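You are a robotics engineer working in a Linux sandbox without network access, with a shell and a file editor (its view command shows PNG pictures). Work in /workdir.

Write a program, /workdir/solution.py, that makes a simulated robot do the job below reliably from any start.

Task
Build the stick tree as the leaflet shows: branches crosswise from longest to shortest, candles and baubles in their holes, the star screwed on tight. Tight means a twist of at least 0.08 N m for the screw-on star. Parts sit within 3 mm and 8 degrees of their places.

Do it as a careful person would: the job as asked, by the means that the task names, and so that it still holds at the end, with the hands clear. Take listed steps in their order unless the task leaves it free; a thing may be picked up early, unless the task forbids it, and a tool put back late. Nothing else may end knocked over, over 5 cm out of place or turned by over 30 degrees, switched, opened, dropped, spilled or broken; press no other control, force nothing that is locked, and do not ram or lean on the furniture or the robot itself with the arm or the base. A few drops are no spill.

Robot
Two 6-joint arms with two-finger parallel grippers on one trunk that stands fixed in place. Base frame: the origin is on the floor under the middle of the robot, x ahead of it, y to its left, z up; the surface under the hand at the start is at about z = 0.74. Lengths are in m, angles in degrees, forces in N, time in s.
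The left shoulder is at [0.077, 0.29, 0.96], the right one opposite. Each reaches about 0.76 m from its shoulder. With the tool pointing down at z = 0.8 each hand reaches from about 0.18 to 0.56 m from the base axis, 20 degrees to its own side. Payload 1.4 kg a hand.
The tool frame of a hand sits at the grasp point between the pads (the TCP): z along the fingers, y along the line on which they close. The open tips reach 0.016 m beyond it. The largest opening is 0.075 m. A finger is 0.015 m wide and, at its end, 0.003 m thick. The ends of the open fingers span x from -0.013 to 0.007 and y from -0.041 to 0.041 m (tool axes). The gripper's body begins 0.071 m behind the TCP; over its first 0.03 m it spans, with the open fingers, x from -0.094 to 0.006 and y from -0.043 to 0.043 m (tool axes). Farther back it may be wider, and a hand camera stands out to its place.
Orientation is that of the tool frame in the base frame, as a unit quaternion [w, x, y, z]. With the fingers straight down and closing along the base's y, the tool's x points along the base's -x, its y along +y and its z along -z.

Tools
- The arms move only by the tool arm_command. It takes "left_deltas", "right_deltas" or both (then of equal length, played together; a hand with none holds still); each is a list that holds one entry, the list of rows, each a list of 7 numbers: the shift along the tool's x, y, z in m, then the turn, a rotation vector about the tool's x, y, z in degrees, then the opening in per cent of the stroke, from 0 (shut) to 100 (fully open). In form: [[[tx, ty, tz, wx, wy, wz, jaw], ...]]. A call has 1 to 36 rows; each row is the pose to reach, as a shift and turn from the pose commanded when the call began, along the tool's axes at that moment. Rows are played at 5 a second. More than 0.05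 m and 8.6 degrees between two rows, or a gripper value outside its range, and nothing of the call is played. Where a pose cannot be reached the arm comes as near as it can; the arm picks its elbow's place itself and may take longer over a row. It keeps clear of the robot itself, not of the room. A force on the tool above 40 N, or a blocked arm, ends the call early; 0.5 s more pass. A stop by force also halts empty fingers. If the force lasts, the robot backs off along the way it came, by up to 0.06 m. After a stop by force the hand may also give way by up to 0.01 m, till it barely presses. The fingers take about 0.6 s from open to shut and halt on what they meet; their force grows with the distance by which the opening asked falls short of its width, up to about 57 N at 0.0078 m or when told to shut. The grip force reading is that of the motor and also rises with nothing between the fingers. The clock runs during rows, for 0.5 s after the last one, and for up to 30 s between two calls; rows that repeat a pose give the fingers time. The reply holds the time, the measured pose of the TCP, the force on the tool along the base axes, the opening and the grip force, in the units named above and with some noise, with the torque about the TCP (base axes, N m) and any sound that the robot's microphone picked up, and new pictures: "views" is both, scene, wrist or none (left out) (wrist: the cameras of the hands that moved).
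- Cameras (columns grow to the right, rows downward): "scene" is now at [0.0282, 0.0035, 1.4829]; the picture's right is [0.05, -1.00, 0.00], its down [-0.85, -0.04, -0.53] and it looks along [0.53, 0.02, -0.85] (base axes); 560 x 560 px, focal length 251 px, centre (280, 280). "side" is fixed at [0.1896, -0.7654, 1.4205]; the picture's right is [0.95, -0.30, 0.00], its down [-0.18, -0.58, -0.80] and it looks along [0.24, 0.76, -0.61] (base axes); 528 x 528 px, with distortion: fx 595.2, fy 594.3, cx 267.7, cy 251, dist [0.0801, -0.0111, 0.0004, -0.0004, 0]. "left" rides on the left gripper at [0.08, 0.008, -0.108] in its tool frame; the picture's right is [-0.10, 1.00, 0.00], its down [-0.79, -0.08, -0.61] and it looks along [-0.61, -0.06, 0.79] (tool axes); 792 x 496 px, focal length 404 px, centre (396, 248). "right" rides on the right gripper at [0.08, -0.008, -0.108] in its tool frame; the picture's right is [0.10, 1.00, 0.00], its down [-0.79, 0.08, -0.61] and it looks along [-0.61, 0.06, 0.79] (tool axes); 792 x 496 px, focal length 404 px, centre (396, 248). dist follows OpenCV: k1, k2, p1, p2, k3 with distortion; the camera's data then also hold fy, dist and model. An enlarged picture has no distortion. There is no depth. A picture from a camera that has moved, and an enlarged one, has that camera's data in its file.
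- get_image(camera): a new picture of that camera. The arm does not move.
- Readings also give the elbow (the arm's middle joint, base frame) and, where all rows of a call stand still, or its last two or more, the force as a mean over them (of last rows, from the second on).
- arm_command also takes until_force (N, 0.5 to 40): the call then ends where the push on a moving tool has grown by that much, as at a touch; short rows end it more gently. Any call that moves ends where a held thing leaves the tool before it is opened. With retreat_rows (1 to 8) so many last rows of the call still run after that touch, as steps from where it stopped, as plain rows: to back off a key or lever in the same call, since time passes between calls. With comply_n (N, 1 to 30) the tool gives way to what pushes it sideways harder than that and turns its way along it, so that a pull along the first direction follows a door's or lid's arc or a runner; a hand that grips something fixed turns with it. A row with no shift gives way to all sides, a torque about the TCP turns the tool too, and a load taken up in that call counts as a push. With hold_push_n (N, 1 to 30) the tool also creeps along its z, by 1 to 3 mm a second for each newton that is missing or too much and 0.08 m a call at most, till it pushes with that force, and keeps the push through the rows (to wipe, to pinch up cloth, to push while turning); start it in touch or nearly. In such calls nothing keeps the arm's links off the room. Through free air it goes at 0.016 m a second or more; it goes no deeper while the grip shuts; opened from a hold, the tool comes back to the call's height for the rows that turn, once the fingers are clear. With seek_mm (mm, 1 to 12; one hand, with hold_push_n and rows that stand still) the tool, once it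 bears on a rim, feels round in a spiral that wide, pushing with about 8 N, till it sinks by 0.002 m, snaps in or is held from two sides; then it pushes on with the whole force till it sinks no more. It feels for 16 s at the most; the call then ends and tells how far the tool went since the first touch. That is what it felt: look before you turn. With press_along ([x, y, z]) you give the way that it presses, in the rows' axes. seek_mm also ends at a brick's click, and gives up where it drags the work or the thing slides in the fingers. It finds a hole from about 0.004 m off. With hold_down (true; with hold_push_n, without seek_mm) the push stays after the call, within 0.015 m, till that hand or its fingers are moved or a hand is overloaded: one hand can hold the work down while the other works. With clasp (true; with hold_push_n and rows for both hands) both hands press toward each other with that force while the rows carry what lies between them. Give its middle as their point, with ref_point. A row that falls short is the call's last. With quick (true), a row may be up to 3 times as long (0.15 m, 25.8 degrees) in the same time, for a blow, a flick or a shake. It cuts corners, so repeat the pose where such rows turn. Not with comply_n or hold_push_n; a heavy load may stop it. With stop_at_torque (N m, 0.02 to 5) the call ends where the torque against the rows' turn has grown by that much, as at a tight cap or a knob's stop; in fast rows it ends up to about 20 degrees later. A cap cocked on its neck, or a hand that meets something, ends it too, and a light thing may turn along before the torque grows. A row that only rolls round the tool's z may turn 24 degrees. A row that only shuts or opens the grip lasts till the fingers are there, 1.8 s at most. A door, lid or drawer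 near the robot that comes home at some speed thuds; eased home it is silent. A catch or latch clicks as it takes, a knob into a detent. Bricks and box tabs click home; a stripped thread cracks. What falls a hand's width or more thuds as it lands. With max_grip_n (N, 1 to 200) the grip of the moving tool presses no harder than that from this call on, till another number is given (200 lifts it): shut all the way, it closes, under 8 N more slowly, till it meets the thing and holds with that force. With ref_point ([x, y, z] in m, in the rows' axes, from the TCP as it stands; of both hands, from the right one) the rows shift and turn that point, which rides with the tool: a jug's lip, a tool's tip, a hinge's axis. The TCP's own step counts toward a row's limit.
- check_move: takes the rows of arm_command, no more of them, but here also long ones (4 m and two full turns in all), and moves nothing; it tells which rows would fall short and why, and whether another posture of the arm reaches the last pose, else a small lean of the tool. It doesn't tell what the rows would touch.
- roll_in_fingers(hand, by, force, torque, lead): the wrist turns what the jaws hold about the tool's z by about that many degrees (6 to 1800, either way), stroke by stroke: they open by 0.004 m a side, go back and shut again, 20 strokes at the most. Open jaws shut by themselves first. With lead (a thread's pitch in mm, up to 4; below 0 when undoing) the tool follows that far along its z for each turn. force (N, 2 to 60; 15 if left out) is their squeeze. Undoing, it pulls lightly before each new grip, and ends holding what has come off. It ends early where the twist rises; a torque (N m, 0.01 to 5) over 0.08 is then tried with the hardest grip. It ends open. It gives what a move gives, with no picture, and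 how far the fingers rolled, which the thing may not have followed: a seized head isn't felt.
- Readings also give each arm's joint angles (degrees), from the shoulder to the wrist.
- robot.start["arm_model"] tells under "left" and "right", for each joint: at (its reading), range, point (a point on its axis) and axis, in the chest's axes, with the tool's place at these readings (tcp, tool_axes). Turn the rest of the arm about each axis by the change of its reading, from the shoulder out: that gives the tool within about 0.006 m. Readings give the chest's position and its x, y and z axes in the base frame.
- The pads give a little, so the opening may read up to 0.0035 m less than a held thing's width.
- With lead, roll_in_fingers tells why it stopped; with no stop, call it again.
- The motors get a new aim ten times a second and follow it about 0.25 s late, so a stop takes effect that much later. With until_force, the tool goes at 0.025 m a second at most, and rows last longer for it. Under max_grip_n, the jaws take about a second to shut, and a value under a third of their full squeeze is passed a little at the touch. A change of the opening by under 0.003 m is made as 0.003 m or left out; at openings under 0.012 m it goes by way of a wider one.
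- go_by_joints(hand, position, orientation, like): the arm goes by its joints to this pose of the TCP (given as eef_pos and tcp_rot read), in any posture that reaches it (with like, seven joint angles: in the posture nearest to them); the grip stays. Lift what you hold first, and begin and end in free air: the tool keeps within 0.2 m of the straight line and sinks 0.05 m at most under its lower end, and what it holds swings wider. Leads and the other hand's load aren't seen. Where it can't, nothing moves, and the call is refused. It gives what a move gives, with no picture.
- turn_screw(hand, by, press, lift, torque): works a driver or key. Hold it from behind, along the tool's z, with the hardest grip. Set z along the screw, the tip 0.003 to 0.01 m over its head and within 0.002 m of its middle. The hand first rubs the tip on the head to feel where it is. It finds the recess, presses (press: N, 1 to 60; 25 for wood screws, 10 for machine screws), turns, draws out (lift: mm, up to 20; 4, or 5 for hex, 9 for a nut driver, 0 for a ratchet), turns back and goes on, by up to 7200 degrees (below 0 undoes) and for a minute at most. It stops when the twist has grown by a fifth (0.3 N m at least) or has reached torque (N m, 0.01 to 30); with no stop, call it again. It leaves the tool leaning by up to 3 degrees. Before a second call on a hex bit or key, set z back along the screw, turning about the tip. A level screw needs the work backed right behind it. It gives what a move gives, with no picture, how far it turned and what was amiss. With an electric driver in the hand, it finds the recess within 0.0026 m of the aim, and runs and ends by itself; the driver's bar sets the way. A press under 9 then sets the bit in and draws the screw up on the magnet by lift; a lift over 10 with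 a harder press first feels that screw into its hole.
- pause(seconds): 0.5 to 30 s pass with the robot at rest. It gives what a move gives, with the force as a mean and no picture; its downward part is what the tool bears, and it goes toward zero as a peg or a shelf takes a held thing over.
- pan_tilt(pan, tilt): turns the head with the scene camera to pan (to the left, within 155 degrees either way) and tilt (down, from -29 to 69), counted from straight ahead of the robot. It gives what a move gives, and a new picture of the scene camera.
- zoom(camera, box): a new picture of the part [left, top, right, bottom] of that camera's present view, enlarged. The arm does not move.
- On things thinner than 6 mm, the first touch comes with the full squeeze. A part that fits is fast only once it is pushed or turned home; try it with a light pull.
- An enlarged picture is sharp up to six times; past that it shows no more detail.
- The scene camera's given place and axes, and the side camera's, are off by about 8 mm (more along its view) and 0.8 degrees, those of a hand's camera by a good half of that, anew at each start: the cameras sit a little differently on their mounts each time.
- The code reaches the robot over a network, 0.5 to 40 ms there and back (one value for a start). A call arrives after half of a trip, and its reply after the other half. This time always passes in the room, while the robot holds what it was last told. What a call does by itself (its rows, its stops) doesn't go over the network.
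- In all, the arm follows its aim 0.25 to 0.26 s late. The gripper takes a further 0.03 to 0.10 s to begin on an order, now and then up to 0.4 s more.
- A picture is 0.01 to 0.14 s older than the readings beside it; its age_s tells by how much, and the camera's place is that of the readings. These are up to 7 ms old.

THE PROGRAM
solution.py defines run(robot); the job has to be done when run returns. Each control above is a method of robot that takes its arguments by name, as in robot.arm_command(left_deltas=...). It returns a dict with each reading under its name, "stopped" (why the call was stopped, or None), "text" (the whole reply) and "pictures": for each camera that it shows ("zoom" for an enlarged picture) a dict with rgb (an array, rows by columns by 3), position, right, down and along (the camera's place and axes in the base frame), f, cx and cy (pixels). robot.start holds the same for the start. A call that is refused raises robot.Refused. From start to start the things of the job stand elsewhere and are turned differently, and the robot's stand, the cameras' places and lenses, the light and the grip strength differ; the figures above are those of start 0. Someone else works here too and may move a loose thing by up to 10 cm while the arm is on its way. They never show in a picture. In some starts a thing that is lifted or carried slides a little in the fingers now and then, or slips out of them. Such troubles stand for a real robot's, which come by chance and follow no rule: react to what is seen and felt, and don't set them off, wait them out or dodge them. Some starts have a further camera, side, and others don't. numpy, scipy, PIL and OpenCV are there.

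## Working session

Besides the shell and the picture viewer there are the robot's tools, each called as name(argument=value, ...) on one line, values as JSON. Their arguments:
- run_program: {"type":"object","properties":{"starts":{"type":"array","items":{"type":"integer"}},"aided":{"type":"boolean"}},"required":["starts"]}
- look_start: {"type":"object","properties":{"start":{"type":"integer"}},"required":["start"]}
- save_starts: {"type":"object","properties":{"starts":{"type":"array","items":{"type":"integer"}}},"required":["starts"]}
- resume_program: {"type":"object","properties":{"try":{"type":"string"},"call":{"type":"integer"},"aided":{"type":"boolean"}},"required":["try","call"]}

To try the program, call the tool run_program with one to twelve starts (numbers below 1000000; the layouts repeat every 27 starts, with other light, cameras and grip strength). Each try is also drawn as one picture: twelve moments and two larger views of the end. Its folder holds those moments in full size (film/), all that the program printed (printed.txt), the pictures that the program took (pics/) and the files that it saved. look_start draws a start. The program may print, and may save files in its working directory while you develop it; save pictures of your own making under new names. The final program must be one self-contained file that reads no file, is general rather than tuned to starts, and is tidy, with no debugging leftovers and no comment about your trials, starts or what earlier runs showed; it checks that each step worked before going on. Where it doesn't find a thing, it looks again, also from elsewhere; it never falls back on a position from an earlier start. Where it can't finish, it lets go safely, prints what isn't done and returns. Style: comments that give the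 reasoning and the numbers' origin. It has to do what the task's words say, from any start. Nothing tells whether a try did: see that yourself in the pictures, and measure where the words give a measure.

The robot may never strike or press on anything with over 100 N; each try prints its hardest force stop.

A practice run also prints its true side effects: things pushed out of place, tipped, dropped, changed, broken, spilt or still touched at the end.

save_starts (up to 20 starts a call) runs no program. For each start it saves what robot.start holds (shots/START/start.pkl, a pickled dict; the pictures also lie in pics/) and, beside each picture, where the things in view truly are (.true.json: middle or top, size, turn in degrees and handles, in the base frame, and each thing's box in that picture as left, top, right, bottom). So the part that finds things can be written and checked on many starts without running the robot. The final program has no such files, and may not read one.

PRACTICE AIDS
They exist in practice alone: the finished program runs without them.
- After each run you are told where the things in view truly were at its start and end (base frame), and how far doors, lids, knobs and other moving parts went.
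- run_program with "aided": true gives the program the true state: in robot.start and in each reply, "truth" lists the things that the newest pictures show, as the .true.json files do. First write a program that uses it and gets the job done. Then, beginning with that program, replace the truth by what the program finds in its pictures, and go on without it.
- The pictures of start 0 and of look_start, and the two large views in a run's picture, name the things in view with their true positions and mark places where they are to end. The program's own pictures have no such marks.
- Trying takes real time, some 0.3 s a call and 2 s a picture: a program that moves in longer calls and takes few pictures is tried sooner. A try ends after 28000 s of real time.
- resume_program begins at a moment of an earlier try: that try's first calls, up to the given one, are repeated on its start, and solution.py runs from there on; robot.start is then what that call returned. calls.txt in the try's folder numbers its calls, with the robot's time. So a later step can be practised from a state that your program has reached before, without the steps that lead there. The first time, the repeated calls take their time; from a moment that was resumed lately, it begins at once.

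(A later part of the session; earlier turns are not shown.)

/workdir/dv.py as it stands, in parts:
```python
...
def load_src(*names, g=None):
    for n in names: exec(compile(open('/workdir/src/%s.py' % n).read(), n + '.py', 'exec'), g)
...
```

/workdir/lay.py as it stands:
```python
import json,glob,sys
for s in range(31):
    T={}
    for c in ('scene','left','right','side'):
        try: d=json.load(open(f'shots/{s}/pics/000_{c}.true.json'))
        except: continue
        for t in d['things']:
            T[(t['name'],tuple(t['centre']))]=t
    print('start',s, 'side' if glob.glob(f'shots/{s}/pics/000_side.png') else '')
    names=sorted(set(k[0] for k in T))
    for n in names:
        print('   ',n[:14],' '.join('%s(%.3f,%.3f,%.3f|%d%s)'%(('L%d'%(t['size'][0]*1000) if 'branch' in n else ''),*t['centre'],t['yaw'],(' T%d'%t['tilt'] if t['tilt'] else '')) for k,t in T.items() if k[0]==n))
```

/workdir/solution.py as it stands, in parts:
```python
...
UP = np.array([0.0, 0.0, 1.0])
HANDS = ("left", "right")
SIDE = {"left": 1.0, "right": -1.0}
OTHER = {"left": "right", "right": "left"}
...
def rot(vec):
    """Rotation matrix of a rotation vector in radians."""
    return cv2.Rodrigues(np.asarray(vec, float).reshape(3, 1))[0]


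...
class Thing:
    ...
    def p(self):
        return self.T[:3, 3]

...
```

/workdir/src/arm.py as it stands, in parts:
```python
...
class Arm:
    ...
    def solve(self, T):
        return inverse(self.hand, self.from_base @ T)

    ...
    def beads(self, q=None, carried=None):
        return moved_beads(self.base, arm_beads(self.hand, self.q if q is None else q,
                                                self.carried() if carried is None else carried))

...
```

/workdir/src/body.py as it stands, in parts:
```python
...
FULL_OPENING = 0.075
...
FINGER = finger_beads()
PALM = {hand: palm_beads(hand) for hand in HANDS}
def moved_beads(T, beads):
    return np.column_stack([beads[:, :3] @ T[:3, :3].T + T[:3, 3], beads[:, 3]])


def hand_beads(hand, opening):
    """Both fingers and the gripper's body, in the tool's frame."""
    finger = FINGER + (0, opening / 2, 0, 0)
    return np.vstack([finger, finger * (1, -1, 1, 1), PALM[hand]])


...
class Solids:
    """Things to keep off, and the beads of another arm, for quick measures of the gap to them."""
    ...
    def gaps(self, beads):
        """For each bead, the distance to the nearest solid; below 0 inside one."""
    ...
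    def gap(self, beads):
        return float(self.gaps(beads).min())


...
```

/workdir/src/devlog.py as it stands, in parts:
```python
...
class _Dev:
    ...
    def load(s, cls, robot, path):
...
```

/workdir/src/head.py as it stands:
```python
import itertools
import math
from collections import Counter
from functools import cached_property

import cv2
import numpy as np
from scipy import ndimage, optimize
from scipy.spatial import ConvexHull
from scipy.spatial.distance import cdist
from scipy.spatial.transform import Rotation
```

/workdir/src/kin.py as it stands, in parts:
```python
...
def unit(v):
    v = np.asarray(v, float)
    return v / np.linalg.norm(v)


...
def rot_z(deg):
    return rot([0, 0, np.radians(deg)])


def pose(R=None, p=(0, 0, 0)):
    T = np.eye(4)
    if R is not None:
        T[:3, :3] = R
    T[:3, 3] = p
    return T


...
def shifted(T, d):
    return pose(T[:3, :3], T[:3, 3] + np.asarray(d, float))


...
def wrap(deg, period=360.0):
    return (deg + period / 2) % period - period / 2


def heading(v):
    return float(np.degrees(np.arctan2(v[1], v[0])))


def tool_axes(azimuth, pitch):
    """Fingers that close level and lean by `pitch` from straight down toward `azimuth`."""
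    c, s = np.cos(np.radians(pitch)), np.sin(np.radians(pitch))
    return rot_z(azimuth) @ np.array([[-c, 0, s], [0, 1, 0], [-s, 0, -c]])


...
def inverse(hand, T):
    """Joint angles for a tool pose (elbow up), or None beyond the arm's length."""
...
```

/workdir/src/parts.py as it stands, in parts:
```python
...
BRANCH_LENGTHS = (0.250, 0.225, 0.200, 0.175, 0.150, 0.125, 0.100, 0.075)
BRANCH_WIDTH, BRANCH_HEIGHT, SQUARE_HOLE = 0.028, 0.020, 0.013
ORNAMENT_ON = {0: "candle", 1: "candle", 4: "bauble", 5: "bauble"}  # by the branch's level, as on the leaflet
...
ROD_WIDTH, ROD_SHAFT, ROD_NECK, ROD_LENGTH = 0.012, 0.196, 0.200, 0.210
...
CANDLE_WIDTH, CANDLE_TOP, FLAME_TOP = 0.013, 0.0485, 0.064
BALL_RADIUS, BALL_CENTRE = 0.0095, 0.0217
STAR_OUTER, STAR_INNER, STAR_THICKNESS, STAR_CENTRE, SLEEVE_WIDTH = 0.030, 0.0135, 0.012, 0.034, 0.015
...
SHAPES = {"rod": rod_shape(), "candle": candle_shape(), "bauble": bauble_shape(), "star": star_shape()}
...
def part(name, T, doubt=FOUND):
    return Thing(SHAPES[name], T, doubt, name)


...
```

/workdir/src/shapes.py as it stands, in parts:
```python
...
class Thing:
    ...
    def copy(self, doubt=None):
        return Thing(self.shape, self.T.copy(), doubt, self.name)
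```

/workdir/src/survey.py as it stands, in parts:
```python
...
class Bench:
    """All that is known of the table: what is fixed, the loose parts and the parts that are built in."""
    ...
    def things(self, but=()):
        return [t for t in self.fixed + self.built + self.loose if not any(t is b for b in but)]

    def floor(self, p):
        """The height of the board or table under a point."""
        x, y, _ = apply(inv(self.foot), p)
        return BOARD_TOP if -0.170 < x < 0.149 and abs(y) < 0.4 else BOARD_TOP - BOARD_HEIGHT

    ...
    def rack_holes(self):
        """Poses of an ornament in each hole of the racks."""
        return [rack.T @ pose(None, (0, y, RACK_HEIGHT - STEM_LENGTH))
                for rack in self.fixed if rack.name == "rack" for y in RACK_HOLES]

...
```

```bash
cd /workdir && cat > src/plan.py <<'EOF'
# ---------------------------------------------------------------- choosing how to hold a part

STAND_OFF = 0.045  # a hand comes in and leaves over this length


class Hold:
    """The tool's pose T in a part's frame: turned by R, with the part's point `at` at `contact` between the pads."""

    def __init__(self, R, at, contact, width, cost):
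        self.T, self.width, self.cost = pose(R, np.subtract(at, R @ contact)), width, cost


def down_to(R, at, floor, up):
    """Where `at` lies between the pads when the fingertips are 3 mm above `floor`, measured along `up`."""
    lowest = (FINGER[:, :3] * (1, 0, 1) @ (R.T @ up) - FINGER[:, 3]).min()
    return R.T @ up * (np.dot(at, up) - floor - 0.003 + lowest)


def all_holds(name):
    """The holds for a part. Fingers that lean by some 40 degrees reach both the table and the tree, and their
    camera sees the hole, so other leans cost more; those near 90 are for setting up a part that lies."""
    if name == "rod":
        for pitch, height in itertools.product((55, 65, 75, 85, 95, 110), (0.075, 0.1, 0.125)):
            for flip in (0, 180) if pitch > 80 else (0,):
                yield Hold(tool_axes(0, pitch) @ rot_z(flip), height * UP, (-0.002, 0, 0.004 if pitch < 70 else 0.011),
                           ROD_WIDTH, abs(pitch - 55) / 30 + 10 * height)
    elif name == "candle":
        for pitch, height in itertools.product((0, 15, 30, 40, 50, 60, 70, 80, 90, 110), (0.036, 0.043)):
            for flip in (0, 180) if pitch > 80 else (0,):
                yield Hold(tool_axes(0, pitch) @ rot_z(flip), height * UP, (-0.002, 0, 0.007 if pitch < 60 else 0.012),
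                           CANDLE_WIDTH, (abs(pitch - 40) / 25) ** 1.5 + 100 * (height - 0.036))
    elif name == "bauble":
        for pitch, roll in itertools.product((0, 15, 30, 40, 50, 60, 70, 85, 100), (0, 20, -20, 40, -40)):
            for flip in (0, 180) if pitch > 65 and not roll else (0,):
                yield Hold(tool_axes(0, pitch) @ rot([0, 0, np.radians(roll + flip)]), BALL_CENTRE * UP,
                           (-0.0015, 0, 0.0105), 2 * BALL_RADIUS, (abs(pitch - 40) / 25) ** 1.5 + abs(roll) / 15)
    elif name == "star":
        tips = UP * (STAR_CENTRE + STAR_OUTER * math.sin(np.radians(18)))
        for pitch, flip in itertools.product((60, 70, 80, 90, 105, 120), (0, 180)):
            R = tool_axes(90, pitch) @ rot_z(flip)
            contact = down_to(R, tips, -SLEEVE_WIDTH / 2, np.array([0, -1.0, 0])) * (0, 0, 1) + (-0.002, 0, 0)
            yield Hold(R, tips, contact, 2 * STAR_OUTER * math.cos(np.radians(18)), abs(pitch - 75) / 30)
    else:
        end = SHAPES[name].length / 2
        for pitch, off in itertools.product((0, 15, 28, 35, 42, 50), (0, 0.012, 0.022, 0.035, 0.05, 0.062)):
            for roll, width, half in ((0, BRANCH_WIDTH, BRANCH_HEIGHT / 2), (90, BRANCH_HEIGHT, BRANCH_WIDTH / 2),
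                                      (-90, BRANCH_HEIGHT, BRANCH_WIDTH / 2)) if off < end - 0.012 else ():
                turn = rot([np.radians(roll), 0, 0])
                R, at = turn @ tool_axes(0, pitch), np.array([-off, 0, 0])
                contact = down_to(R, at, -half, turn[:, 2]) + R.T @ (0.006 * math.sin(np.radians(pitch)), 0, 0)
                yield Hold(R, at, contact, width, abs(pitch - 38) / 30 + 15 * abs(off - 0.03) + abs(roll) / 30)


@lru_cache(maxsize=None)
def holds(name):
    """The holds in which the part stays clear of the gripper's body, cheapest first."""
    body = PALM["left"], FINGER[FINGER[:, 2] < -0.04] * (1, 0, 1, 1)
    solids = Solids([part(name, np.eye(4))])
    return sorted((h for h in all_holds(name) if solids.gap(moved_beads(h.T, np.vstack(body))) > 0.008),
                  key=lambda h: h.cost)


@lru_cache(maxsize=None)
def twins(name, seated=False):
    """The turns that leave a part as it is. A star that is being seated may face any way."""
    step = 90 if name == "rod" else 15 if name in ("candle", "bauble") or seated and name == "star" else 180
    return [pose(rot_z(a)) for a in range(0, 360, step)]


def stand_off(tool, length=STAND_OFF):
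    return shifted(tool, length * unit(UP - tool[:3, 2]))


class Reach:
    """An arm at a part: the part's pose, how far each finger stands off it when open, and what that costs."""

    def __init__(self, arm, hold, T, play, cost):
        self.arm, self.hold, self.T, self.play, self.cost = arm, hold, T, play, cost

    @property
    def opening(self):
        return min(FULL_OPENING, self.hold.width + 2 * self.play)


def tightness(solids, beads, tool):
    """Below 1 where there is room: the fingertips need 1.3 mm, and what is farther from them more, up to 10 mm."""
    need = np.minimum(0.0008 + 0.035 * np.linalg.norm(beads[:, :3] - tool[:3, 3], axis=1), 0.01)
    return float((need / np.maximum(solids.gaps(beads), 1e-6)).max())


def best_reach(arm, name, hold, T, turns, lift, solids, limit=np.inf):
    """The cheapest way for an arm to come to a part at T, or to leave it, and to hold it `lift` higher."""
    options = []
    for turn in turns:
        tool = T @ turn @ hold.T
        if tool[2, 2] < 0.2:
            qs = [arm.solve(tool)]
            if arm.room(qs[0]) > 3:
                qs += [arm.solve(stand_off(tool)), arm.solve(shifted(tool, lift * UP))]
                room = min(map(arm.room, qs))
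                # With the wrist bent far to a side two joints nearly line up, and small moves need large turns.
                if room > 3:
                    options.append((6 / room + 0.3 / math.cos(qs[0][4]) ** 2, T @ turn, tool, qs))
    best = None
    for cost, turned_part, tool, qs in sorted(options, key=lambda o: o[0]):
        if cost >= limit:
            break
        for play in (0.008, 0.004, 0.002):
            carried = hand_beads(arm.hand, min(FULL_OPENING, hold.width + 2 * play))
            tight = tightness(solids, moved_beads(tool, carried), tool)
            total = cost + 0.002 / play + 3 * tight ** 2
            if tight < 1 and total < limit:
                for q in qs + [(qs[0] + qs[1]) / 2, (qs[0] + qs[2]) / 2]:
                    tight = max(tight, tightness(solids, arm.beads(q, carried), arm.tool(q)))
                raised = moved_beads(shifted(turned_part, lift * UP), SHAPES[name].beads)
                total = cost + 0.002 / play + 3 * tight ** 2
                if tight < 1 and total < limit and solids.gap(raised) > 0.001:
                    best, limit = Reach(arm, hold, turned_part, play, total), total
            if not 0.5 < tight < 1e3:
                break
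    return best


def best_move(arms, name, ends, limit=12.0):
    """The cheapest hold that serves at all the ends, each given as (poses, turns, lift, solids by hand).
    Returns a Reach for each end, or None."""
    best = None
    for hold, arm in itertools.product(holds(name), arms):
        cost, found = hold.cost, []
        for i, (poses, turns, lift, solids) in enumerate(ends):
            # An end never costs less than 0.7, which saves trying most holds.
            spare, reach = limit - cost - 0.7 * (len(ends) - i - 1), None
            for T in poses if spare > 0.7 else ():
                reach = best_reach(arm, name, hold, T, turns, lift, solids[arm.hand], reach.cost if reach else spare) or reach
            if reach is None:
                break
            found.append(reach)
            cost += reach.cost
        else:
            best, limit = found, cost
    return best
EOF
sed -i 's/from functools import cached_property/from functools import cached_property, lru_cache/' src/head.py
cat > sim.py <<'EOF'
"""offline layouts for the planner"""
from dv import *
load_src('head','kin','shapes','fit','parts','body','survey','eye','arm','plan',g=globals())
import time
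def layout(s,rng):
    T={}
    for c in ('scene','left','right','side'):
        try: d=json.load(open(f'shots/{s}/pics/000_{c}.true.json'))
        except: continue
        for t in d['things']: T[(t['name'],tuple(t['centre']))]=t
    T=list(T.values()); rod=[t for t in T if 'rod' in t['name']][0]
    F=pose(None,np.array([*rod['centre'][:2],0.749])-[0.125,0.075,0]); b=Bench(F)
    b.loose.append(part('rod',b.fixed[1].T.copy()))
    for i in (0,1,6,7): b.loose.append(part('candle',b.rack_holes()[i]))
    for t in T:
        c=np.array(t['centre'])
        if 'branch' in t['name']:
            k=int(np.argmin(abs(np.array(BRANCH_LENGTHS)-t['size'][0]))); b.loose.append(part('branch %d'%(k+1),pose(rot_z(t['yaw']),c)))
        if 'bauble' in t['name']:
            b.loose.append(part('bauble',pose(rot_z(t['yaw'])@rot([0,np.radians(t['tilt']),0]),c)@pose(None,(0,0,-0.0155))))
    while True:
        R=rot_z(rng.uniform(0,360))@LYING@rot_z(90); p=F[:3,3]+(rng.uniform(-.17,.18),rng.uniform(-.4,.4),0); p[2]=b.floor(p)+0.007
        st=part('star',pose(R,p-0.034*R[:,2]))
        if Solids([t for t in b.things() if t.name!='board']).gap(moved_beads(st.T,st.shape.beads))>0.012: break
    b.loose.append(st)
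    start=pickle.load(open(f'shots/{s}/start.pkl','rb'))
    arms={h:Arm(h,start) for h in HANDS}
    for h,a in arms.items(): a.read=inverse(h,pose(tool_axes(0,0),[0.26,0.42*SIDE[h],1.0]))
    return b,arms
def azp(T):
    z=T[:3,2]; y=T[:3,1]; return 'az%4.0f p%3.0f'%(wrap(heading(y)-90),np.degrees(np.arccos(-z[2])))
EOF
cat > t17.py <<'EOF'
from sim import *
for n in SHAPES: print(n,len(holds(n)),end='; ')
print()
rng=np.random.default_rng(0)
for s in map(int,sys.argv[1:]):
    b,arms=layout(s,rng); F=b.foot; print('start',s,F[:2,3],[ (n,c) for n,c in Counter(t.name for t in b.loose).items() if c>1], b.rack_holes()[0][:2,3])
    seats=[('rod',F@pose(None,(0,0,0.02)),0.05)]
    B=[F@pose(rot_z(90*(1-k%2)),(0,0,0.07+0.02*k)) for k in range(8)]
    seats+=[('branch %d'%(k+1),B[k],0.175-0.02*k) for k in range(8)]
    for k in (1,0,5,4):
        for e in (1,-1): seats.append((ORNAMENT_ON[k],B[k]@pose(None,(e*(BRANCH_LENGTHS[k]/2-0.011),0,-0.003)),0.025))
    seats.append(('star',F@pose(None,(0,0,0.224)),0.02))
    for name,T,lift in seats:
        t0=time.time(); sol=lambda but: {h:Solids(b.things(but)+b.room,arms[OTHER[h]].beads()) for h in HANDS}
        cands=[t for t in b.loose if t.name==name]; res=None
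        pl=best_move(list(arms.values()),name,[([T],twins(name,True),lift,sol(cands[:1]))])
        for c in cands:
            m=best_move(list(arms.values()),name,[([T],twins(name,True),lift,sol([c])),([c.T],twins(name),0.045,sol([c]))])
            if m and (res is None or m[0].cost+m[1].cost+m[0].hold.cost<res[0]): res=(m[0].cost+m[1].cost+m[0].hold.cost,m,c)
        d=lambda r:'%s %s play %.0f c%.1f'%(r.arm.hand[0],azp(r.T@r.hold.T),r.play*1000,r.cost)
        print('  %-9s'%name,(T[:2,3]-F[:2,3]).round(2),'place only:',d(pl[0]) if pl else None,'| direct:',(d(res[1][0])+' <- '+d(res[1][1])+' h%.1f'%res[1][0].hold.cost) if res else None,'%.1fs'%(time.time()-t0))
        c=res[2] if res else cands[0] if cands else None
        if c: b.loose.remove(c)
        b.built.append(part(name,T))
EOF
export OMP_NUM_THREADS=1; python t17.py 0 2
```

```text
rod 21; candle 24; bauble 48; star 12; branch 1 103; branch 2 108; branch 3 108; branch 4 108; branch 5 108; branch 6 90; branch 7 72; branch 8 54; 
start 0 [0.449 0.   ] [('candle', 4), ('bauble', 3)] [0.5723 0.1652]
  rod       [0. 0.] place only: l az   0 p 75 play 8 c1.2 | direct: l az   0 p 75 play 8 c1.2 <- l az   0 p 75 play 8 c1.0 h1.7 0.0s
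  branch 1  [0. 0.] place only: r az  90 p 42 play 8 c1.2 | direct: l az -90 p 35 play 8 c1.3 <- l az -90 p 35 play 8 c2.3 h0.6 0.1s
  branch 2  [0. 0.] place only: l az   0 p 42 play 8 c1.0 | direct: r az   0 p 35 play 8 c1.0 <- r az  90 p 35 play 8 c2.2 h0.6 0.1s
  branch 3  [0. 0.] place only: l az -90 p 42 play 8 c1.2 | direct: l az -90 p 42 play 8 c1.2 <- l az -79 p 42 play 8 c2.2 h0.4 0.1s
  branch 4  [0. 0.] place only: l az   0 p 42 play 8 c1.1 | direct: l az   0 p 42 play 8 c1.1 <- l az  92 p 42 play 8 c2.3 h0.2 0.1s
  branch 5  [0. 0.] place only: r az  90 p 42 play 8 c1.1 | direct: l az -90 p 35 play 8 c2.1 <- l az  49 p 35 play 8 c2.1 h0.4 0.1s
  branch 6  [0. 0.] place only: l az   0 p 35 play 8 c0.9 | direct: None 0.2s
  branch 7  [0. 0.] place only: r az  90 p 42 play 8 c1.0 | direct: l az -90 p 42 play 8 c2.0 <- l az -50 p 42 play 8 c1.9 h0.4 0.1s
  branch 8  [0. 0.] place only: l az   0 p 35 play 8 c1.1 | direct: l az   0 p 28 play 8 c1.2 <- l az -54 p 28 play 2 c2.8 h0.5 0.1s
  candle    [0.1 0. ] place only: None | direct: None 0.3s
  candle    [-0.1  0. ] place only: l az   0 p 40 play 8 c1.4 | direct: r az   0 p 40 play 8 c1.4 <- r az  15 p 40 play 8 c0.7 h0.0 0.2s
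  candle    [0.   0.11] place only: l az -90 p 40 play 8 c1.5 | direct: l az -90 p 40 play 8 c1.5 <- l az -15 p 40 play 8 c0.7 h0.0 0.2s
  candle    [ 0.   -0.11] place only: r az  90 p 40 play 8 c1.5 | direct: r az  90 p 40 play 8 c1.5 <- r az  15 p 40 play 8 c0.7 h0.0 0.1s
  bauble    [0.05 0.  ] place only: l az   0 p 40 play 8 c1.9 | direct: l az   0 p 40 play 8 c1.9 <- l az -10 p 40 play 8 c0.8 h0.0 0.2s
  bauble    [-0.05  0.  ] place only: l az   0 p 40 play 8 c1.2 | direct: r az   0 p 40 play 8 c1.2 <- r az   4 p 40 play 8 c1.3 h0.0 0.2s
  bauble    [0.   0.06] place only: l az -90 p 40 play 8 c1.4 | direct: None 0.2s
  bauble    [ 0.   -0.06] place only: r az  90 p 40 play 8 c1.4 | direct: None 0.0s
  star      [0. 0.] place only: l az -30 p 70 play 8 c0.7 | direct: None 0.1s
start 2 [0.449 0.05 ] [('candle', 4), ('bauble', 3)] [0.5723 0.2152]
  rod       [0. 0.] place only: l az   0 p 75 play 8 c1.1 | direct: l az   0 p 75 play 8 c1.1 <- l az   0 p 75 play 8 c1.0 h1.7 0.0s
  branch 1  [0. 0.] place only: r az  90 p 42 play 8 c1.1 | direct: l az -90 p 42 play 8 c1.3 <- l az  85 p 42 play 8 c2.1 h0.4 0.1s
  branch 2  [0. 0.] place only: l az   0 p 42 play 8 c0.9 | direct: None 0.1s
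  branch 3  [0. 0.] place only: r az  90 p 42 play 8 c1.1 | direct: l az -90 p 42 play 8 c1.2 <- l az -90 p 42 play 8 c1.8 h0.4 0.1s
  branch 4  [0. 0.] place only: l az   0 p 42 play 8 c1.1 | direct: l az   0 p 35 play 8 c1.1 <- l az-101 p 35 play 8 c2.7 h0.4 0.1s
  branch 5  [0. 0.] place only: r az  90 p 42 play 8 c1.0 | direct: l az -90 p 35 play 8 c1.2 <- l az  75 p 35 play 8 c2.0 h0.2 0.1s
  branch 6  [0. 0.] place only: l az   0 p 35 play 8 c0.8 | direct: r az   0 p 35 play 8 c1.0 <- r az  90 p 35 play 8 c2.0 h0.2 0.1s
  branch 7  [0. 0.] place only: r az  90 p 42 play 8 c1.0 | direct: r az  90 p 50 play 8 c1.0 <- r az  61 p 50 play 4 c1.9 h0.5 0.1s
  branch 8  [0. 0.] place only: l az   0 p 35 play 8 c1.0 | direct: l az   0 p 35 play 8 c1.0 <- l az   3 p 35 play 8 c1.7 h0.2 0.0s
  candle    [0.1 0. ] place only: None | direct: None 0.3s
  candle    [-0.1  0. ] place only: l az   0 p 40 play 8 c1.4 | direct: l az   0 p 40 play 8 c1.4 <- l az   0 p 40 play 8 c0.7 h0.0 0.1s
  candle    [0.   0.11] place only: l az -90 p 40 play 8 c1.5 | direct: l az -90 p 60 play 8 c1.8 <- l az -15 p 60 play 8 c1.3 h1.4 0.3s
  candle    [ 0.   -0.11] place only: r az  90 p 40 play 8 c1.5 | direct: r az  90 p 40 play 8 c1.5 <- r az  15 p 40 play 8 c0.7 h0.0 0.1s
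  bauble    [0.05 0.  ] place only: l az   0 p 40 play 8 c1.9 | direct: r az   0 p 40 play 8 c2.0 <- r az   3 p 40 play 8 c0.8 h0.0 0.3s
  bauble    [-0.05  0.  ] place only: l az   0 p 40 play 8 c1.2 | direct: l az   0 p 40 play 8 c1.2 <- l az -31 p 40 play 8 c0.9 h0.0 0.3s
  bauble    [0.   0.06] place only: l az -90 p 40 play 8 c1.5 | direct: None 0.2s
  bauble    [ 0.   -0.06] place only: r az  90 p 40 play 8 c1.4 | direct: None 0.0s
  star      [0. 0.] place only: r az  45 p 70 play 8 c0.7 | direct: l az -30 p 90 play 8 c0.8 <- l az -51 p  0 play 4 c3.1 h0.5 0.1s
```

```bash
cd /workdir && cat > t18.py <<'EOF'
from sim import *
rng=np.random.default_rng(0)
b,arms=layout(0,rng); b.loose=[]
for fx,fy in ((0.449,0),(0.499,0.0),(0.499,-0.05)):
    F=pose(None,(fx,fy,0.749)); b=Bench(F)
    B=[F@pose(rot_z(90*(1-k%2)),(0,0,0.07+0.02*k)) for k in range(8)]
    b.built=[part('rod',F@pose(None,(0,0,0.02)))]+[part('branch %d'%(k+1),B[k]) for k in range(8)]
    T=B[1]@pose(None,(0.1015,0,-0.003+0.004)); S=Solids(b.things()+b.room); a=arms['left' if fy>=0 else 'right']; print(fx,fy)
    for h in holds('candle'):
        p=np.degrees(np.arccos(-h.T[2,2]))
        if p>75 or h.T[2,3]<0.042 and p<55: continue
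        row=[]
        for az in np.arange(-120,1,15)*SIDE[a.hand]:
            tool=T@pose(rot_z(az))@h.T; q=a.solve(tool); r=a.room(q)
            g=S.gaps(moved_beads(tool,hand_beads(a.hand,0.017))); n=2*len(FINGER)
            row.append('%3.0f/%4.1f/%3.0f'%(max(r,-9),g[:n].min()*1000,g[n:].min()*1000))
        print('p%3.0f z%.0f '%(p,h.T[2,3]*1000),' '.join(row))
EOF
export OMP_NUM_THREADS=1; python t18.py; python lay.py | grep -A0 "square" | awk '{print $NF}' | cut -c1-13 | sort | uniq -c
```

```text
0.449 0
p 40 z47   -9/-1.6/ 23  -9/-0.5/ 20  -9/-0.1/ 17  38/-2.4/ 11  51/-3.8/  1  57/-9.3/ -4  58/-10.8/ -5  56/-9.7/-13  49/-3.7/-25
p 60 z40   -9/ 1.0/ 46  -9/ 1.1/ 35  33/-0.1/ 25  43/-3.8/ 13  57/-6.4/  1  72/-9.9/-11  70/-15.6/-19  70/-15.0/-27  55/-5.5/-34
p 30 z48   -9/-1.9/ 14  -9/-0.6/ 16  -9/-0.1/ 16  -9/-2.2/ 10  24/-2.7/  5  32/-4.0/  4  34/-4.3/  3  31/-2.4/ -7  22/ 1.7/-22
p 50 z46   -9/-1.1/ 32  -9/-0.2/ 27  32/-0.7/ 18  51/-2.6/ 11  62/-4.1/  2  74/-9.0/ -5  75/-16.4/ -8  73/-15.9/-17  60/-5.5/-20
p 15 z42   -9/-4.2/  3  -9/-2.4/ 11  -9/-0.9/  9  -9/-1.7/  9  -9/-2.4/  9  -9/-2.2/ 10  -9/-1.6/  8  -9/-0.7/  4  -9/ 1.7/-16
p 70 z38   -9/ 1.4/ 56  -9/ 1.3/ 47  24/-0.1/ 33  36/-3.8/ 19  53/-6.7/  5  52/-10.6/-12  50/-16.6/-23  53/-16.6/-28  50/-5.5/-40
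p 60 z47   -9/ 1.0/ 49  -9/ 1.1/ 38  33/ 0.2/ 27  43/-3.8/ 13  57/-5.8/  1  73/-9.4/-13  72/-13.1/-15  70/-13.1/-24  55/-5.5/-27
p 15 z49   -9/-2.2/  3  -9/-0.8/ 11  -9/ 0.8/ 16  -9/-0.4/ 14  -9/-0.9/ 15  -9/-0.6/ 17  -9/ 0.1/ 14  -9/ 1.6/  6  -9/ 4.0/ -9
p 70 z45   -9/ 1.4/ 59  -9/ 1.3/ 49  24/-0.1/ 35  36/-3.8/ 22  53/-6.5/  5  53/-8.0/-12  52/-17.2/-21  55/-17.4/-23  50/-5.5/-41
p  0 z43   -9/-5.8/  4  -9/-3.4/  9  -9/-0.1/ 10  -9/-1.1/ 11  -9/-1.2/ 15  -9/-0.5/ 21  -9/ 1.0/ 27  -9/ 3.3/ 14  -9/ 6.0/  7
p  0 z50   -9/-4.3/  4  -9/-2.5/ 10  -9/ 0.9/ 16  -9/-0.2/ 18  -9/-0.5/ 21  -9/ 0.0/ 26  -9/ 1.4/ 32  -9/ 3.4/ 20  -9/ 6.0/ 12
0.499 0.0
p 40 z47   -9/-1.6/ 23  -9/-0.5/ 20  -9/-0.1/ 17  -9/-2.4/ 11  17/-3.8/  1  32/-9.3/ -4  36/-10.8/ -5  33/-9.7/-13  20/-3.7/-25
p 60 z40   -9/ 1.0/ 46  -9/ 1.1/ 35  -9/-0.1/ 25  42/-3.8/ 13  55/-6.4/  1  70/-9.9/-11  75/-15.6/-19  73/-15.0/-27  57/-5.5/-34
p 30 z48   -9/-1.9/ 14  -9/-0.6/ 16  -9/-0.1/ 16  -9/-2.2/ 10  -9/-2.7/  5  -9/-4.0/  4  -9/-4.3/  3  -9/-2.4/ -7  -9/ 1.7/-22
p 50 z46   -9/-1.1/ 32  -9/-0.2/ 27  -9/-0.7/ 18  25/-2.6/ 11  46/-4.1/  2  55/-9.0/ -5  58/-16.4/ -8  56/-15.9/-17  48/-5.5/-20
p 15 z42   -9/-4.2/  3  -9/-2.4/ 11  -9/-0.9/  9  -9/-1.7/  9  -9/-2.4/  9  -9/-2.2/ 10  -9/-1.6/  8  -9/-0.7/  4  -9/ 1.7/-16
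p 70 z38   -9/ 1.4/ 56  -9/ 1.3/ 47  23/-0.1/ 33  35/-3.8/ 19  51/-6.7/  5  59/-10.6/-12  56/-16.6/-23  59/-16.6/-28  53/-5.5/-40
p 60 z47   -9/ 1.0/ 49  -9/ 1.1/ 38  -9/ 0.2/ 27  42/-3.8/ 13  55/-5.8/  1  70/-9.4/-13  75/-13.1/-15  73/-13.1/-24  57/-5.5/-27
p 15 z49   -9/-2.2/  3  -9/-0.8/ 11  -9/ 0.8/ 16  -9/-0.4/ 14  -9/-0.9/ 15  -9/-0.6/ 17  -9/ 0.1/ 14  -9/ 1.6/  6  -9/ 4.0/ -9
p 70 z45   -9/ 1.4/ 59  -9/ 1.3/ 49  23/-0.1/ 35  35/-3.8/ 22  51/-6.5/  5  60/-8.0/-12  58/-17.2/-21  60/-17.4/-23  53/-5.5/-41
p  0 z43   -9/-5.8/  4  -9/-3.4/  9  -9/-0.1/ 10  -9/-1.1/ 11  -9/-1.2/ 15  -9/-0.5/ 21  -9/ 1.0/ 27  -9/ 3.3/ 14  -9/ 6.0/  7
p  0 z50   -9/-4.3/  4  -9/-2.5/ 10  -9/ 0.9/ 16  -9/-0.2/ 18  -9/-0.5/ 21  -9/ 0.0/ 26  -9/ 1.4/ 32  -9/ 3.4/ 20  -9/ 6.0/ 12
0.499 -0.05
p 40 z47   -9/-1.6/ 23  -9/-0.5/ 20  -9/-0.1/ 17  -9/-2.4/ 11  33/-3.8/  1  44/-9.3/ -4  49/-10.8/ -5  48/-9.7/-13  42/-3.7/-25
p 60 z40   -9/ 1.0/ 46  -9/ 1.1/ 35  -9/-0.1/ 25  38/-3.8/ 13  51/-6.4/  1  66/-9.9/-11  73/-15.6/-19  74/-15.0/-27  61/-5.5/-34
p 30 z48   -9/-1.9/ 14  -9/-0.6/ 16  -9/-0.1/ 16  -9/-2.2/ 10  -9/-2.7/  5  -9/-4.0/  4  12/-4.3/  3   9/-2.4/ -7  -9/ 1.7/-22
p 50 z46   -9/-1.1/ 32  -9/-0.2/ 27  -9/-0.7/ 18  35/-2.6/ 11  54/-4.1/  2  63/-9.0/ -5  67/-16.4/ -8  67/-15.9/-17  61/-5.5/-20
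p 15 z42   -9/-4.2/  3  -9/-2.4/ 11  -9/-0.9/  9  -9/-1.7/  9  -9/-2.4/  9  -9/-2.2/ 10  -9/-1.6/  8  -9/-0.7/  4  -9/ 1.7/-16
p 70 z38   -9/ 1.4/ 52  -9/ 1.3/ 47  20/-0.1/ 33  31/-3.8/ 19  46/-6.7/  5  57/-10.6/-12  53/-16.6/-23  54/-16.6/-28  58/-5.5/-40
p 60 z47   -9/ 1.0/ 49  -9/ 1.1/ 38  -9/ 0.2/ 27  38/-3.8/ 13  51/-5.8/  1  66/-9.4/-13  75/-13.1/-15  76/-13.1/-24  61/-5.5/-27
p 15 z49   -9/-2.2/  3  -9/-0.8/ 11  -9/ 0.8/ 16  -9/-0.4/ 14  -9/-0.9/ 15  -9/-0.6/ 17  -9/ 0.1/ 14  -9/ 1.6/  6  -9/ 4.0/ -9
p 70 z45   -9/ 1.4/ 59  -9/ 1.3/ 49  20/-0.1/ 35  31/-3.8/ 22  46/-6.5/  5  59/-8.0/-12  55/-17.2/-21  55/-17.4/-23  58/-5.5/-41
p  0 z43   -9/-5.8/  4  -9/-3.4/  9  -9/-0.1/ 10  -9/-1.1/ 11  -9/-1.2/ 15  -9/-0.5/ 21  -9/ 1.0/ 27  -9/ 3.3/ 14  -9/ 6.0/  7
p  0 z50   -9/-4.3/  4  -9/-2.5/ 10  -9/ 0.9/ 16  -9/-0.2/ 18  -9/-0.5/ 21  -9/ 0.0/ 26  -9/ 1.4/ 32  -9/ 3.4/ 20  -9/ 6.0/ 12
      1 (0.474,0.125,
      2 (0.524,-0.025
      3 (0.524,0.025,
      1 (0.524,0.075,
      3 (0.524,0.125,
      3 (0.574,0.025,
      6 (0.574,0.075,
      9 (0.574,0.125,
      2 (0.624,0.025,
      1 (0.624,0.075,
     30 --
```

```bash
cd /workdir && python - <<'EOF'
import re
p=open('src/plan.py').read()
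p=p.replace("""(0, 15, 30, 40, 50, 60, 70, 80, 90, 110), (0.036, 0.043)):
            for flip in (0, 180) if pitch > 80 else (0,):
                yield Hold(tool_axes(0, pitch) @ rot_z(flip), height * UP, (-0.002, 0, 0.007 if pitch < 60 else 0.012),
                           CANDLE_WIDTH, (abs(pitch - 40) / 25) ** 1.5 + 100 * (height - 0.036))""","""(0, 15, 30, 40, 50, 60, 70, 80, 90, 110), (0.036, 0.045)):
            for flip in (0, 180) if pitch > 80 else (0,):
                deep = 0.007 if pitch < 60 and height < 0.04 else 0.012
                yield Hold(tool_axes(0, pitch) @ rot_z(flip), height * UP, (-0.002, 0, deep),
                           CANDLE_WIDTH, (abs(pitch - 40) / 25) ** 1.5 + 100 * (height - 0.036))""")
p=p.replace("for play in (0.008, 0.004, 0.002):","for play in (0.008, 0.004, 0.002, 0.0006):")
p=p.replace("cost + 0.002 / play + 3 * tight ** 2","cost + 0.002 / max(play, 0.001) + 3 * tight ** 2")
p=p.replace("return min(FULL_OPENING, self.hold.width + 2 * self.play)","return min(FULL_OPENING, self.hold.width + 2 * max(self.play, 0.0018))  # the least step of the jaws is 3 mm")
p=p.replace("""step = 90 if name == "rod" else 15 if""","""step = 90 if name == "rod" else 10 if""")
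open('src/plan.py','w').write(p)
EOF
sed -i 's/0,-0.003))),0.025))/0,0.004))),0.015))/; s/,0,-0.003)),0.025))/,0,0.004)),0.015))/' t17.py; grep -n "ORNAMENT_ON" t17.py
export OMP_NUM_THREADS=1; python t17.py $(seq 0 26) > tmp/plan.txt; grep -c "direct: None" tmp/plan.txt; grep "place only: None" tmp/plan.txt | wc -l;  grep -E "start|candle +\[ ?0.1 " tmp/plan.txt | cut -c1-150 | awk '/start/{s=$0;next}{print substr(s,1,26), substr($0,24)}' | sort -k3,4 -u; grep "direct: None" tmp/plan.txt | awk '{print $1}' | sort | uniq -c
```

```text
11:        for e in (1,-1): seats.append((ORNAMENT_ON[k],B[k]@pose(None,(e*(BRANCH_LENGTHS[k]/2-0.011),0,0.004)),0.015))
119
19
start 6 [ 0.399 -0.1  ] [( lace only: r az  20 p 15 play 2 c2.3 | direct: r az  20 p 15 play 2 c2.3 <- r az   0 p 15 play 8 c0.8 h1.9 0.6s
start 9 [ 0.449 -0.05 ] [( lace only: None | direct: None 0.5s
start 18 [ 0.499 -0.05 ] [ lace only: None | direct: None 0.4s
start 23 [0.349 0.05 ] [(' lace only: l az -20 p 15 play 2 c2.3 | direct: l az -20 p 15 play 2 c2.3 <- l az   0 p 15 play 8 c0.7 h1.9 0.7s
start 13 [0.399 0.   ] [(' lace only: None | direct: None 0.5s
start 5 [0.399 0.05 ] [('c lace only: l az -20 p 15 play 2 c2.6 | direct: l az -20 p 15 play 2 c2.6 <- l az   0 p 15 play 8 c0.8 h1.9 0.6s
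start 0 [0.449 0.   ] [('c lace only: None | direct: None 0.5s
start 2 [0.449 0.05 ] [('c lace only: None | direct: None 0.5s
start 19 [0.499 0.   ] [(' lace only: None | direct: None 0.4s
     40 bauble
     36 branch
     22 candle
     21 star
```

```bash
cd /workdir && sed -i 's/-0.003+0.004/-0.003+0.007/; s/hand_beads(a.hand,0.017)/hand_beads(a.hand,0.013)/; s/np.arange(-120,1,15)/np.arange(-105,-59,5)/; s/if p>75 or .*: continue/if p>95 or p<35 or h.cost<0.85+(abs(p-40)\/25)**1.5 or h.T[2,0]>0.01: continue/' t18.py && export OMP_NUM_THREADS=1; python t18.py
```

```text
0.449 0
p 40 z53   -9/ 2.8/ 24  -9/ 3.1/ 23  -9/ 3.5/ 22  -9/ 3.4/ 19  21/ 2.6/ 16  31/ 1.9/ 13  37/ 1.3/ 11  43/ 0.9/  9  47/ 0.5/  5  50/ 0.3/  1
p 50 z51   -9/ 3.1/ 31  -9/ 3.4/ 28  13/ 3.7/ 25  31/ 2.9/ 22  41/ 2.0/ 19  47/ 1.2/ 17  50/ 0.5/ 13  54/-0.1/  8  58/-0.7/  4  62/-1.1/  1
p 60 z49   -9/ 3.6/ 41  -9/ 3.7/ 37  30/ 3.8/ 33  33/ 2.5/ 28  36/ 1.2/ 24  39/ 0.1/ 19  43/-0.6/ 15  47/-0.8/ 10  52/-0.8/  6  57/-1.2/  3
p 70 z47   -9/ 3.6/ 50  19/ 3.7/ 46  21/ 3.8/ 42  24/ 2.3/ 37  27/ 0.7/ 33  32/-0.7/ 28  36/-1.9/ 22  41/-3.0/ 17  47/-3.6/ 11  53/-3.6/  5
p 80 z45   -9/ 3.6/ 43   9/ 3.6/ 44  12/ 3.6/ 44  16/ 2.1/ 40  21/ 0.7/ 33  26/-0.7/ 26  31/-1.8/ 20  37/-2.9/ 14  43/-3.9/  9  40/-4.7/  4
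p 90 z43   -9/ 3.6/ 18   1/ 3.6/ 20   7/ 3.5/ 22  12/ 2.0/ 23  17/ 0.6/ 24  23/-0.6/ 26  23/-1.7/ 19  21/-2.7/ 13  19/-3.6/  8  18/-4.4/  3
0.499 0.0
p 40 z53   -9/ 2.8/ 24  -9/ 3.1/ 23  -9/ 3.5/ 22  -9/ 3.4/ 19  -9/ 2.6/ 16  -9/ 1.9/ 13  -9/ 1.3/ 11  -9/ 0.9/  9  -9/ 0.5/  5  17/ 0.3/  1
p 50 z51   -9/ 3.1/ 31  -9/ 3.4/ 28  -9/ 3.7/ 25  -9/ 2.9/ 22  -9/ 2.0/ 19  -9/ 1.2/ 17  25/ 0.5/ 13  35/-0.1/  8  42/-0.7/  4  47/-1.1/  1
p 60 z49   -9/ 3.6/ 41  -9/ 3.7/ 37  -9/ 3.8/ 33  -9/ 2.5/ 28  22/ 1.2/ 24  37/ 0.1/ 19  42/-0.6/ 15  46/-0.8/ 10  50/-0.8/  6  55/-1.2/  3
p 70 z47   -9/ 3.6/ 50  -9/ 3.7/ 46  -9/ 3.8/ 42  23/ 2.3/ 37  26/ 0.7/ 33  30/-0.7/ 28  35/-1.9/ 22  40/-3.0/ 17  45/-3.6/ 11  51/-3.6/  5
p 80 z45   -9/ 3.6/ 43  -9/ 3.6/ 44  11/ 3.6/ 44  15/ 2.1/ 40  19/ 0.7/ 33  24/-0.7/ 26  30/-1.8/ 20  35/-2.9/ 14  41/-3.9/  9  47/-4.7/  4
p 90 z43   -9/ 3.6/ 18   0/ 3.6/ 20   5/ 3.5/ 22  11/ 2.0/ 23  16/ 0.6/ 24  22/-0.6/ 26  28/-1.7/ 19  30/-2.7/ 13  28/-3.6/  8  26/-4.4/  3
0.499 -0.05
p 40 z53   -9/ 2.8/ 24  -9/ 3.1/ 23  -9/ 3.5/ 22  -9/ 3.4/ 19  -9/ 2.6/ 16  -9/ 1.9/ 13  -9/ 1.3/ 11  16/ 0.9/  9  27/ 0.5/  5  33/ 0.3/  1
p 50 z51   -9/ 3.1/ 31  -9/ 3.4/ 28  -9/ 3.7/ 25  -9/ 2.9/ 22  -9/ 2.0/ 19  22/ 1.2/ 17  34/ 0.5/ 13  43/-0.1/  8  49/-0.7/  4  54/-1.1/  1
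p 60 z49   -9/ 3.6/ 41  -9/ 3.7/ 37  -9/ 3.8/ 33  -9/ 2.5/ 28  27/ 1.2/ 24  35/ 0.1/ 19  38/-0.6/ 15  42/-0.8/ 10  46/-0.8/  6  51/-1.2/  3
p 70 z47   -9/ 3.6/ 50  -9/ 3.7/ 46  -9/ 3.8/ 42  20/ 2.3/ 37  23/ 0.7/ 33  27/-0.7/ 28  31/-1.9/ 22  35/-3.0/ 17  40/-3.6/ 11  46/-3.6/  5
p 80 z45   -9/ 3.6/ 45  -9/ 3.6/ 44  -9/ 3.6/ 44  11/ 2.1/ 40  15/ 0.7/ 33  20/-0.7/ 26  25/-1.8/ 20  30/-2.9/ 14  36/-3.9/  9  42/-4.7/  4
p 90 z43   -9/ 3.6/ 28  -9/ 3.6/ 26   0/ 3.5/ 25   6/ 2.0/ 24  11/ 0.6/ 26  16/-0.6/ 26  22/-1.7/ 19  28/-2.7/ 13  26/-3.6/  8  24/-4.4/  3
```

```bash
cd /workdir && python - <<'EOF'
p=open('src/plan.py').read()
old=p[p.index("        for play in (0.008, 0.004, 0.002, 0.0006):"):p.index("    return best\n\n\ndef best_move")]
new='''        raised = moved_beads(shifted(turned_part, lift * UP), SHAPES[name].beads)
        for play in (0.0006, 0.002, 0.004, 0.008) if solids.gap(raised) > 0.001 else ():
            carried = hand_beads(arm.hand, min(FULL_OPENING, hold.width + 2 * play))
            tight = tightness(solids, moved_beads(tool, carried), tool)
            if tight > 1:
                break
            if play == 0.0006:
                whole = max(tightness(solids, arm.beads(q, carried), arm.tool(q))
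                            for q in qs + [(qs[0] + qs[1]) / 2, (qs[0] + qs[2]) / 2])
            total = cost + 0.002 / max(play, 0.001) + 3 * max(tight, whole) ** 2
            if whole < 1 and total < limit:
                best, limit = Reach(arm, hold, turned_part, play, total), total
'''
p=p.replace(old,new).replace("else 10 if name in","else 5 if name == \"candle\" and seated else 15 if name in")
open('src/plan.py','w').write(p)
EOF
export OMP_NUM_THREADS=1; time python t17.py $(seq 0 26) > tmp/plan.txt; grep -c "direct: None" tmp/plan.txt; grep "place only: None" tmp/plan.txt | wc -l;  grep -E "start|candle +\[ ?0.1 " tmp/plan.txt | cut -c1-150 | awk '/start/{s=$0;next}{print substr(s,1,26), substr($0,24)}' | sort -k3,4 -u; grep "direct: None" tmp/plan.txt | awk '{print $1}' | sort | uniq -c
```

```text
130
28
start 6 [ 0.399 -0.1  ] [( lace only: r az  15 p 15 play 4 c1.9 | direct: r az  15 p 15 play 4 c1.9 <- r az   0 p 15 play 8 c0.8 h1.9 1.9s
start 9 [ 0.449 -0.05 ] [( lace only: r az  85 p 40 play 1 c3.8 | direct: r az  85 p 40 play 1 c3.8 <- r az   0 p 40 play 8 c0.7 h0.9 1.3s
start 18 [ 0.499 -0.05 ] [ lace only: l az -90 p 70 play 1 c5.4 | direct: None 1.0s
start 23 [0.349 0.05 ] [(' lace only: l az -15 p 15 play 4 c1.8 | direct: l az -15 p 15 play 4 c1.8 <- l az   0 p 15 play 8 c0.7 h1.9 2.5s
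start 13 [0.399 0.   ] [(' lace only: l az -90 p 40 play 1 c3.2 | direct: l az -90 p 40 play 1 c3.2 <- l az -15 p 40 play 8 c0.7 h0.9 1.9s
start 5 [0.399 0.05 ] [('c lace only: l az -15 p 15 play 4 c2.2 | direct: r az  90 p 40 play 1 c3.2 <- r az  15 p 40 play 8 c0.7 h0.9 1.9s
start 0 [0.449 0.   ] [('c lace only: r az  90 p 50 play 1 c3.7 | direct: r az  90 p 50 play 1 c3.7 <- r az  15 p 50 play 8 c0.7 h1.2 1.3s
start 2 [0.449 0.05 ] [('c lace only: l az -85 p 40 play 1 c3.8 | direct: l az -85 p 40 play 1 c3.8 <- l az   0 p 40 play 8 c0.7 h0.9 1.2s
start 19 [0.499 0.   ] [(' lace only: l az -90 p 70 play 1 c5.6 | direct: None 1.0s
     72 bauble
     34 branch
      3 candle
     21 star
real	3m6.940s
user	3m6.373s
sys	0m0.121s
```

```bash
cd /workdir && grep "place only: None" tmp/plan.txt | cut -c1-60 | sort | uniq -c; grep -A18 "start 0 " tmp/plan.txt | tail -9 | cut -c1-150
```

```text
      1   bauble    [0.05 0.  ] place only: None | direct: None 0.5s
     17   bauble    [0.05 0.  ] place only: None | direct: None 0.6s
      8   bauble    [0.05 0.  ] place only: None | direct: None 0.7s
      1   bauble    [0.05 0.  ] place only: None | direct: None 0.8s
      1   branch 2  [0. 0.] place only: None | direct: None 0.1s
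  candle    [0.1 0. ] place only: r az  90 p 50 play 1 c3.7 | direct: r az  90 p 50 play 1 c3.7 <- r az  15 p 50 play 8 c0.7 h1.2 1.3s
  candle    [-0.1  0. ] place only: l az   0 p 40 play 8 c1.4 | direct: l az   0 p 40 play 8 c1.4 <- l az -15 p 40 play 8 c0.7 h0.0 0.8s
  candle    [0.   0.11] place only: l az -90 p 40 play 8 c1.5 | direct: l az -90 p 40 play 8 c1.5 <- l az -15 p 40 play 8 c0.7 h0.0 1.1s
  candle    [ 0.   -0.11] place only: r az  90 p 40 play 8 c1.5 | direct: r az  90 p 40 play 8 c1.5 <- r az  15 p 40 play 8 c0.7 h0.0 0.3s
  bauble    [0.05 0.  ] place only: None | direct: None 0.6s
  bauble    [-0.05  0.  ] place only: l az   0 p 40 play 8 c1.2 | direct: l az   0 p 40 play 8 c1.2 <- l az -10 p 40 play 8 c0.8 h0.0 0.2s
  bauble    [0.   0.06] place only: l az -90 p 40 play 8 c1.3 | direct: None 0.3s
  bauble    [ 0.   -0.06] place only: r az  90 p 40 play 8 c1.3 | direct: None 0.0s
  star      [0. 0.] place only: l az -30 p 70 play 8 c0.7 | direct: None 0.1s
```

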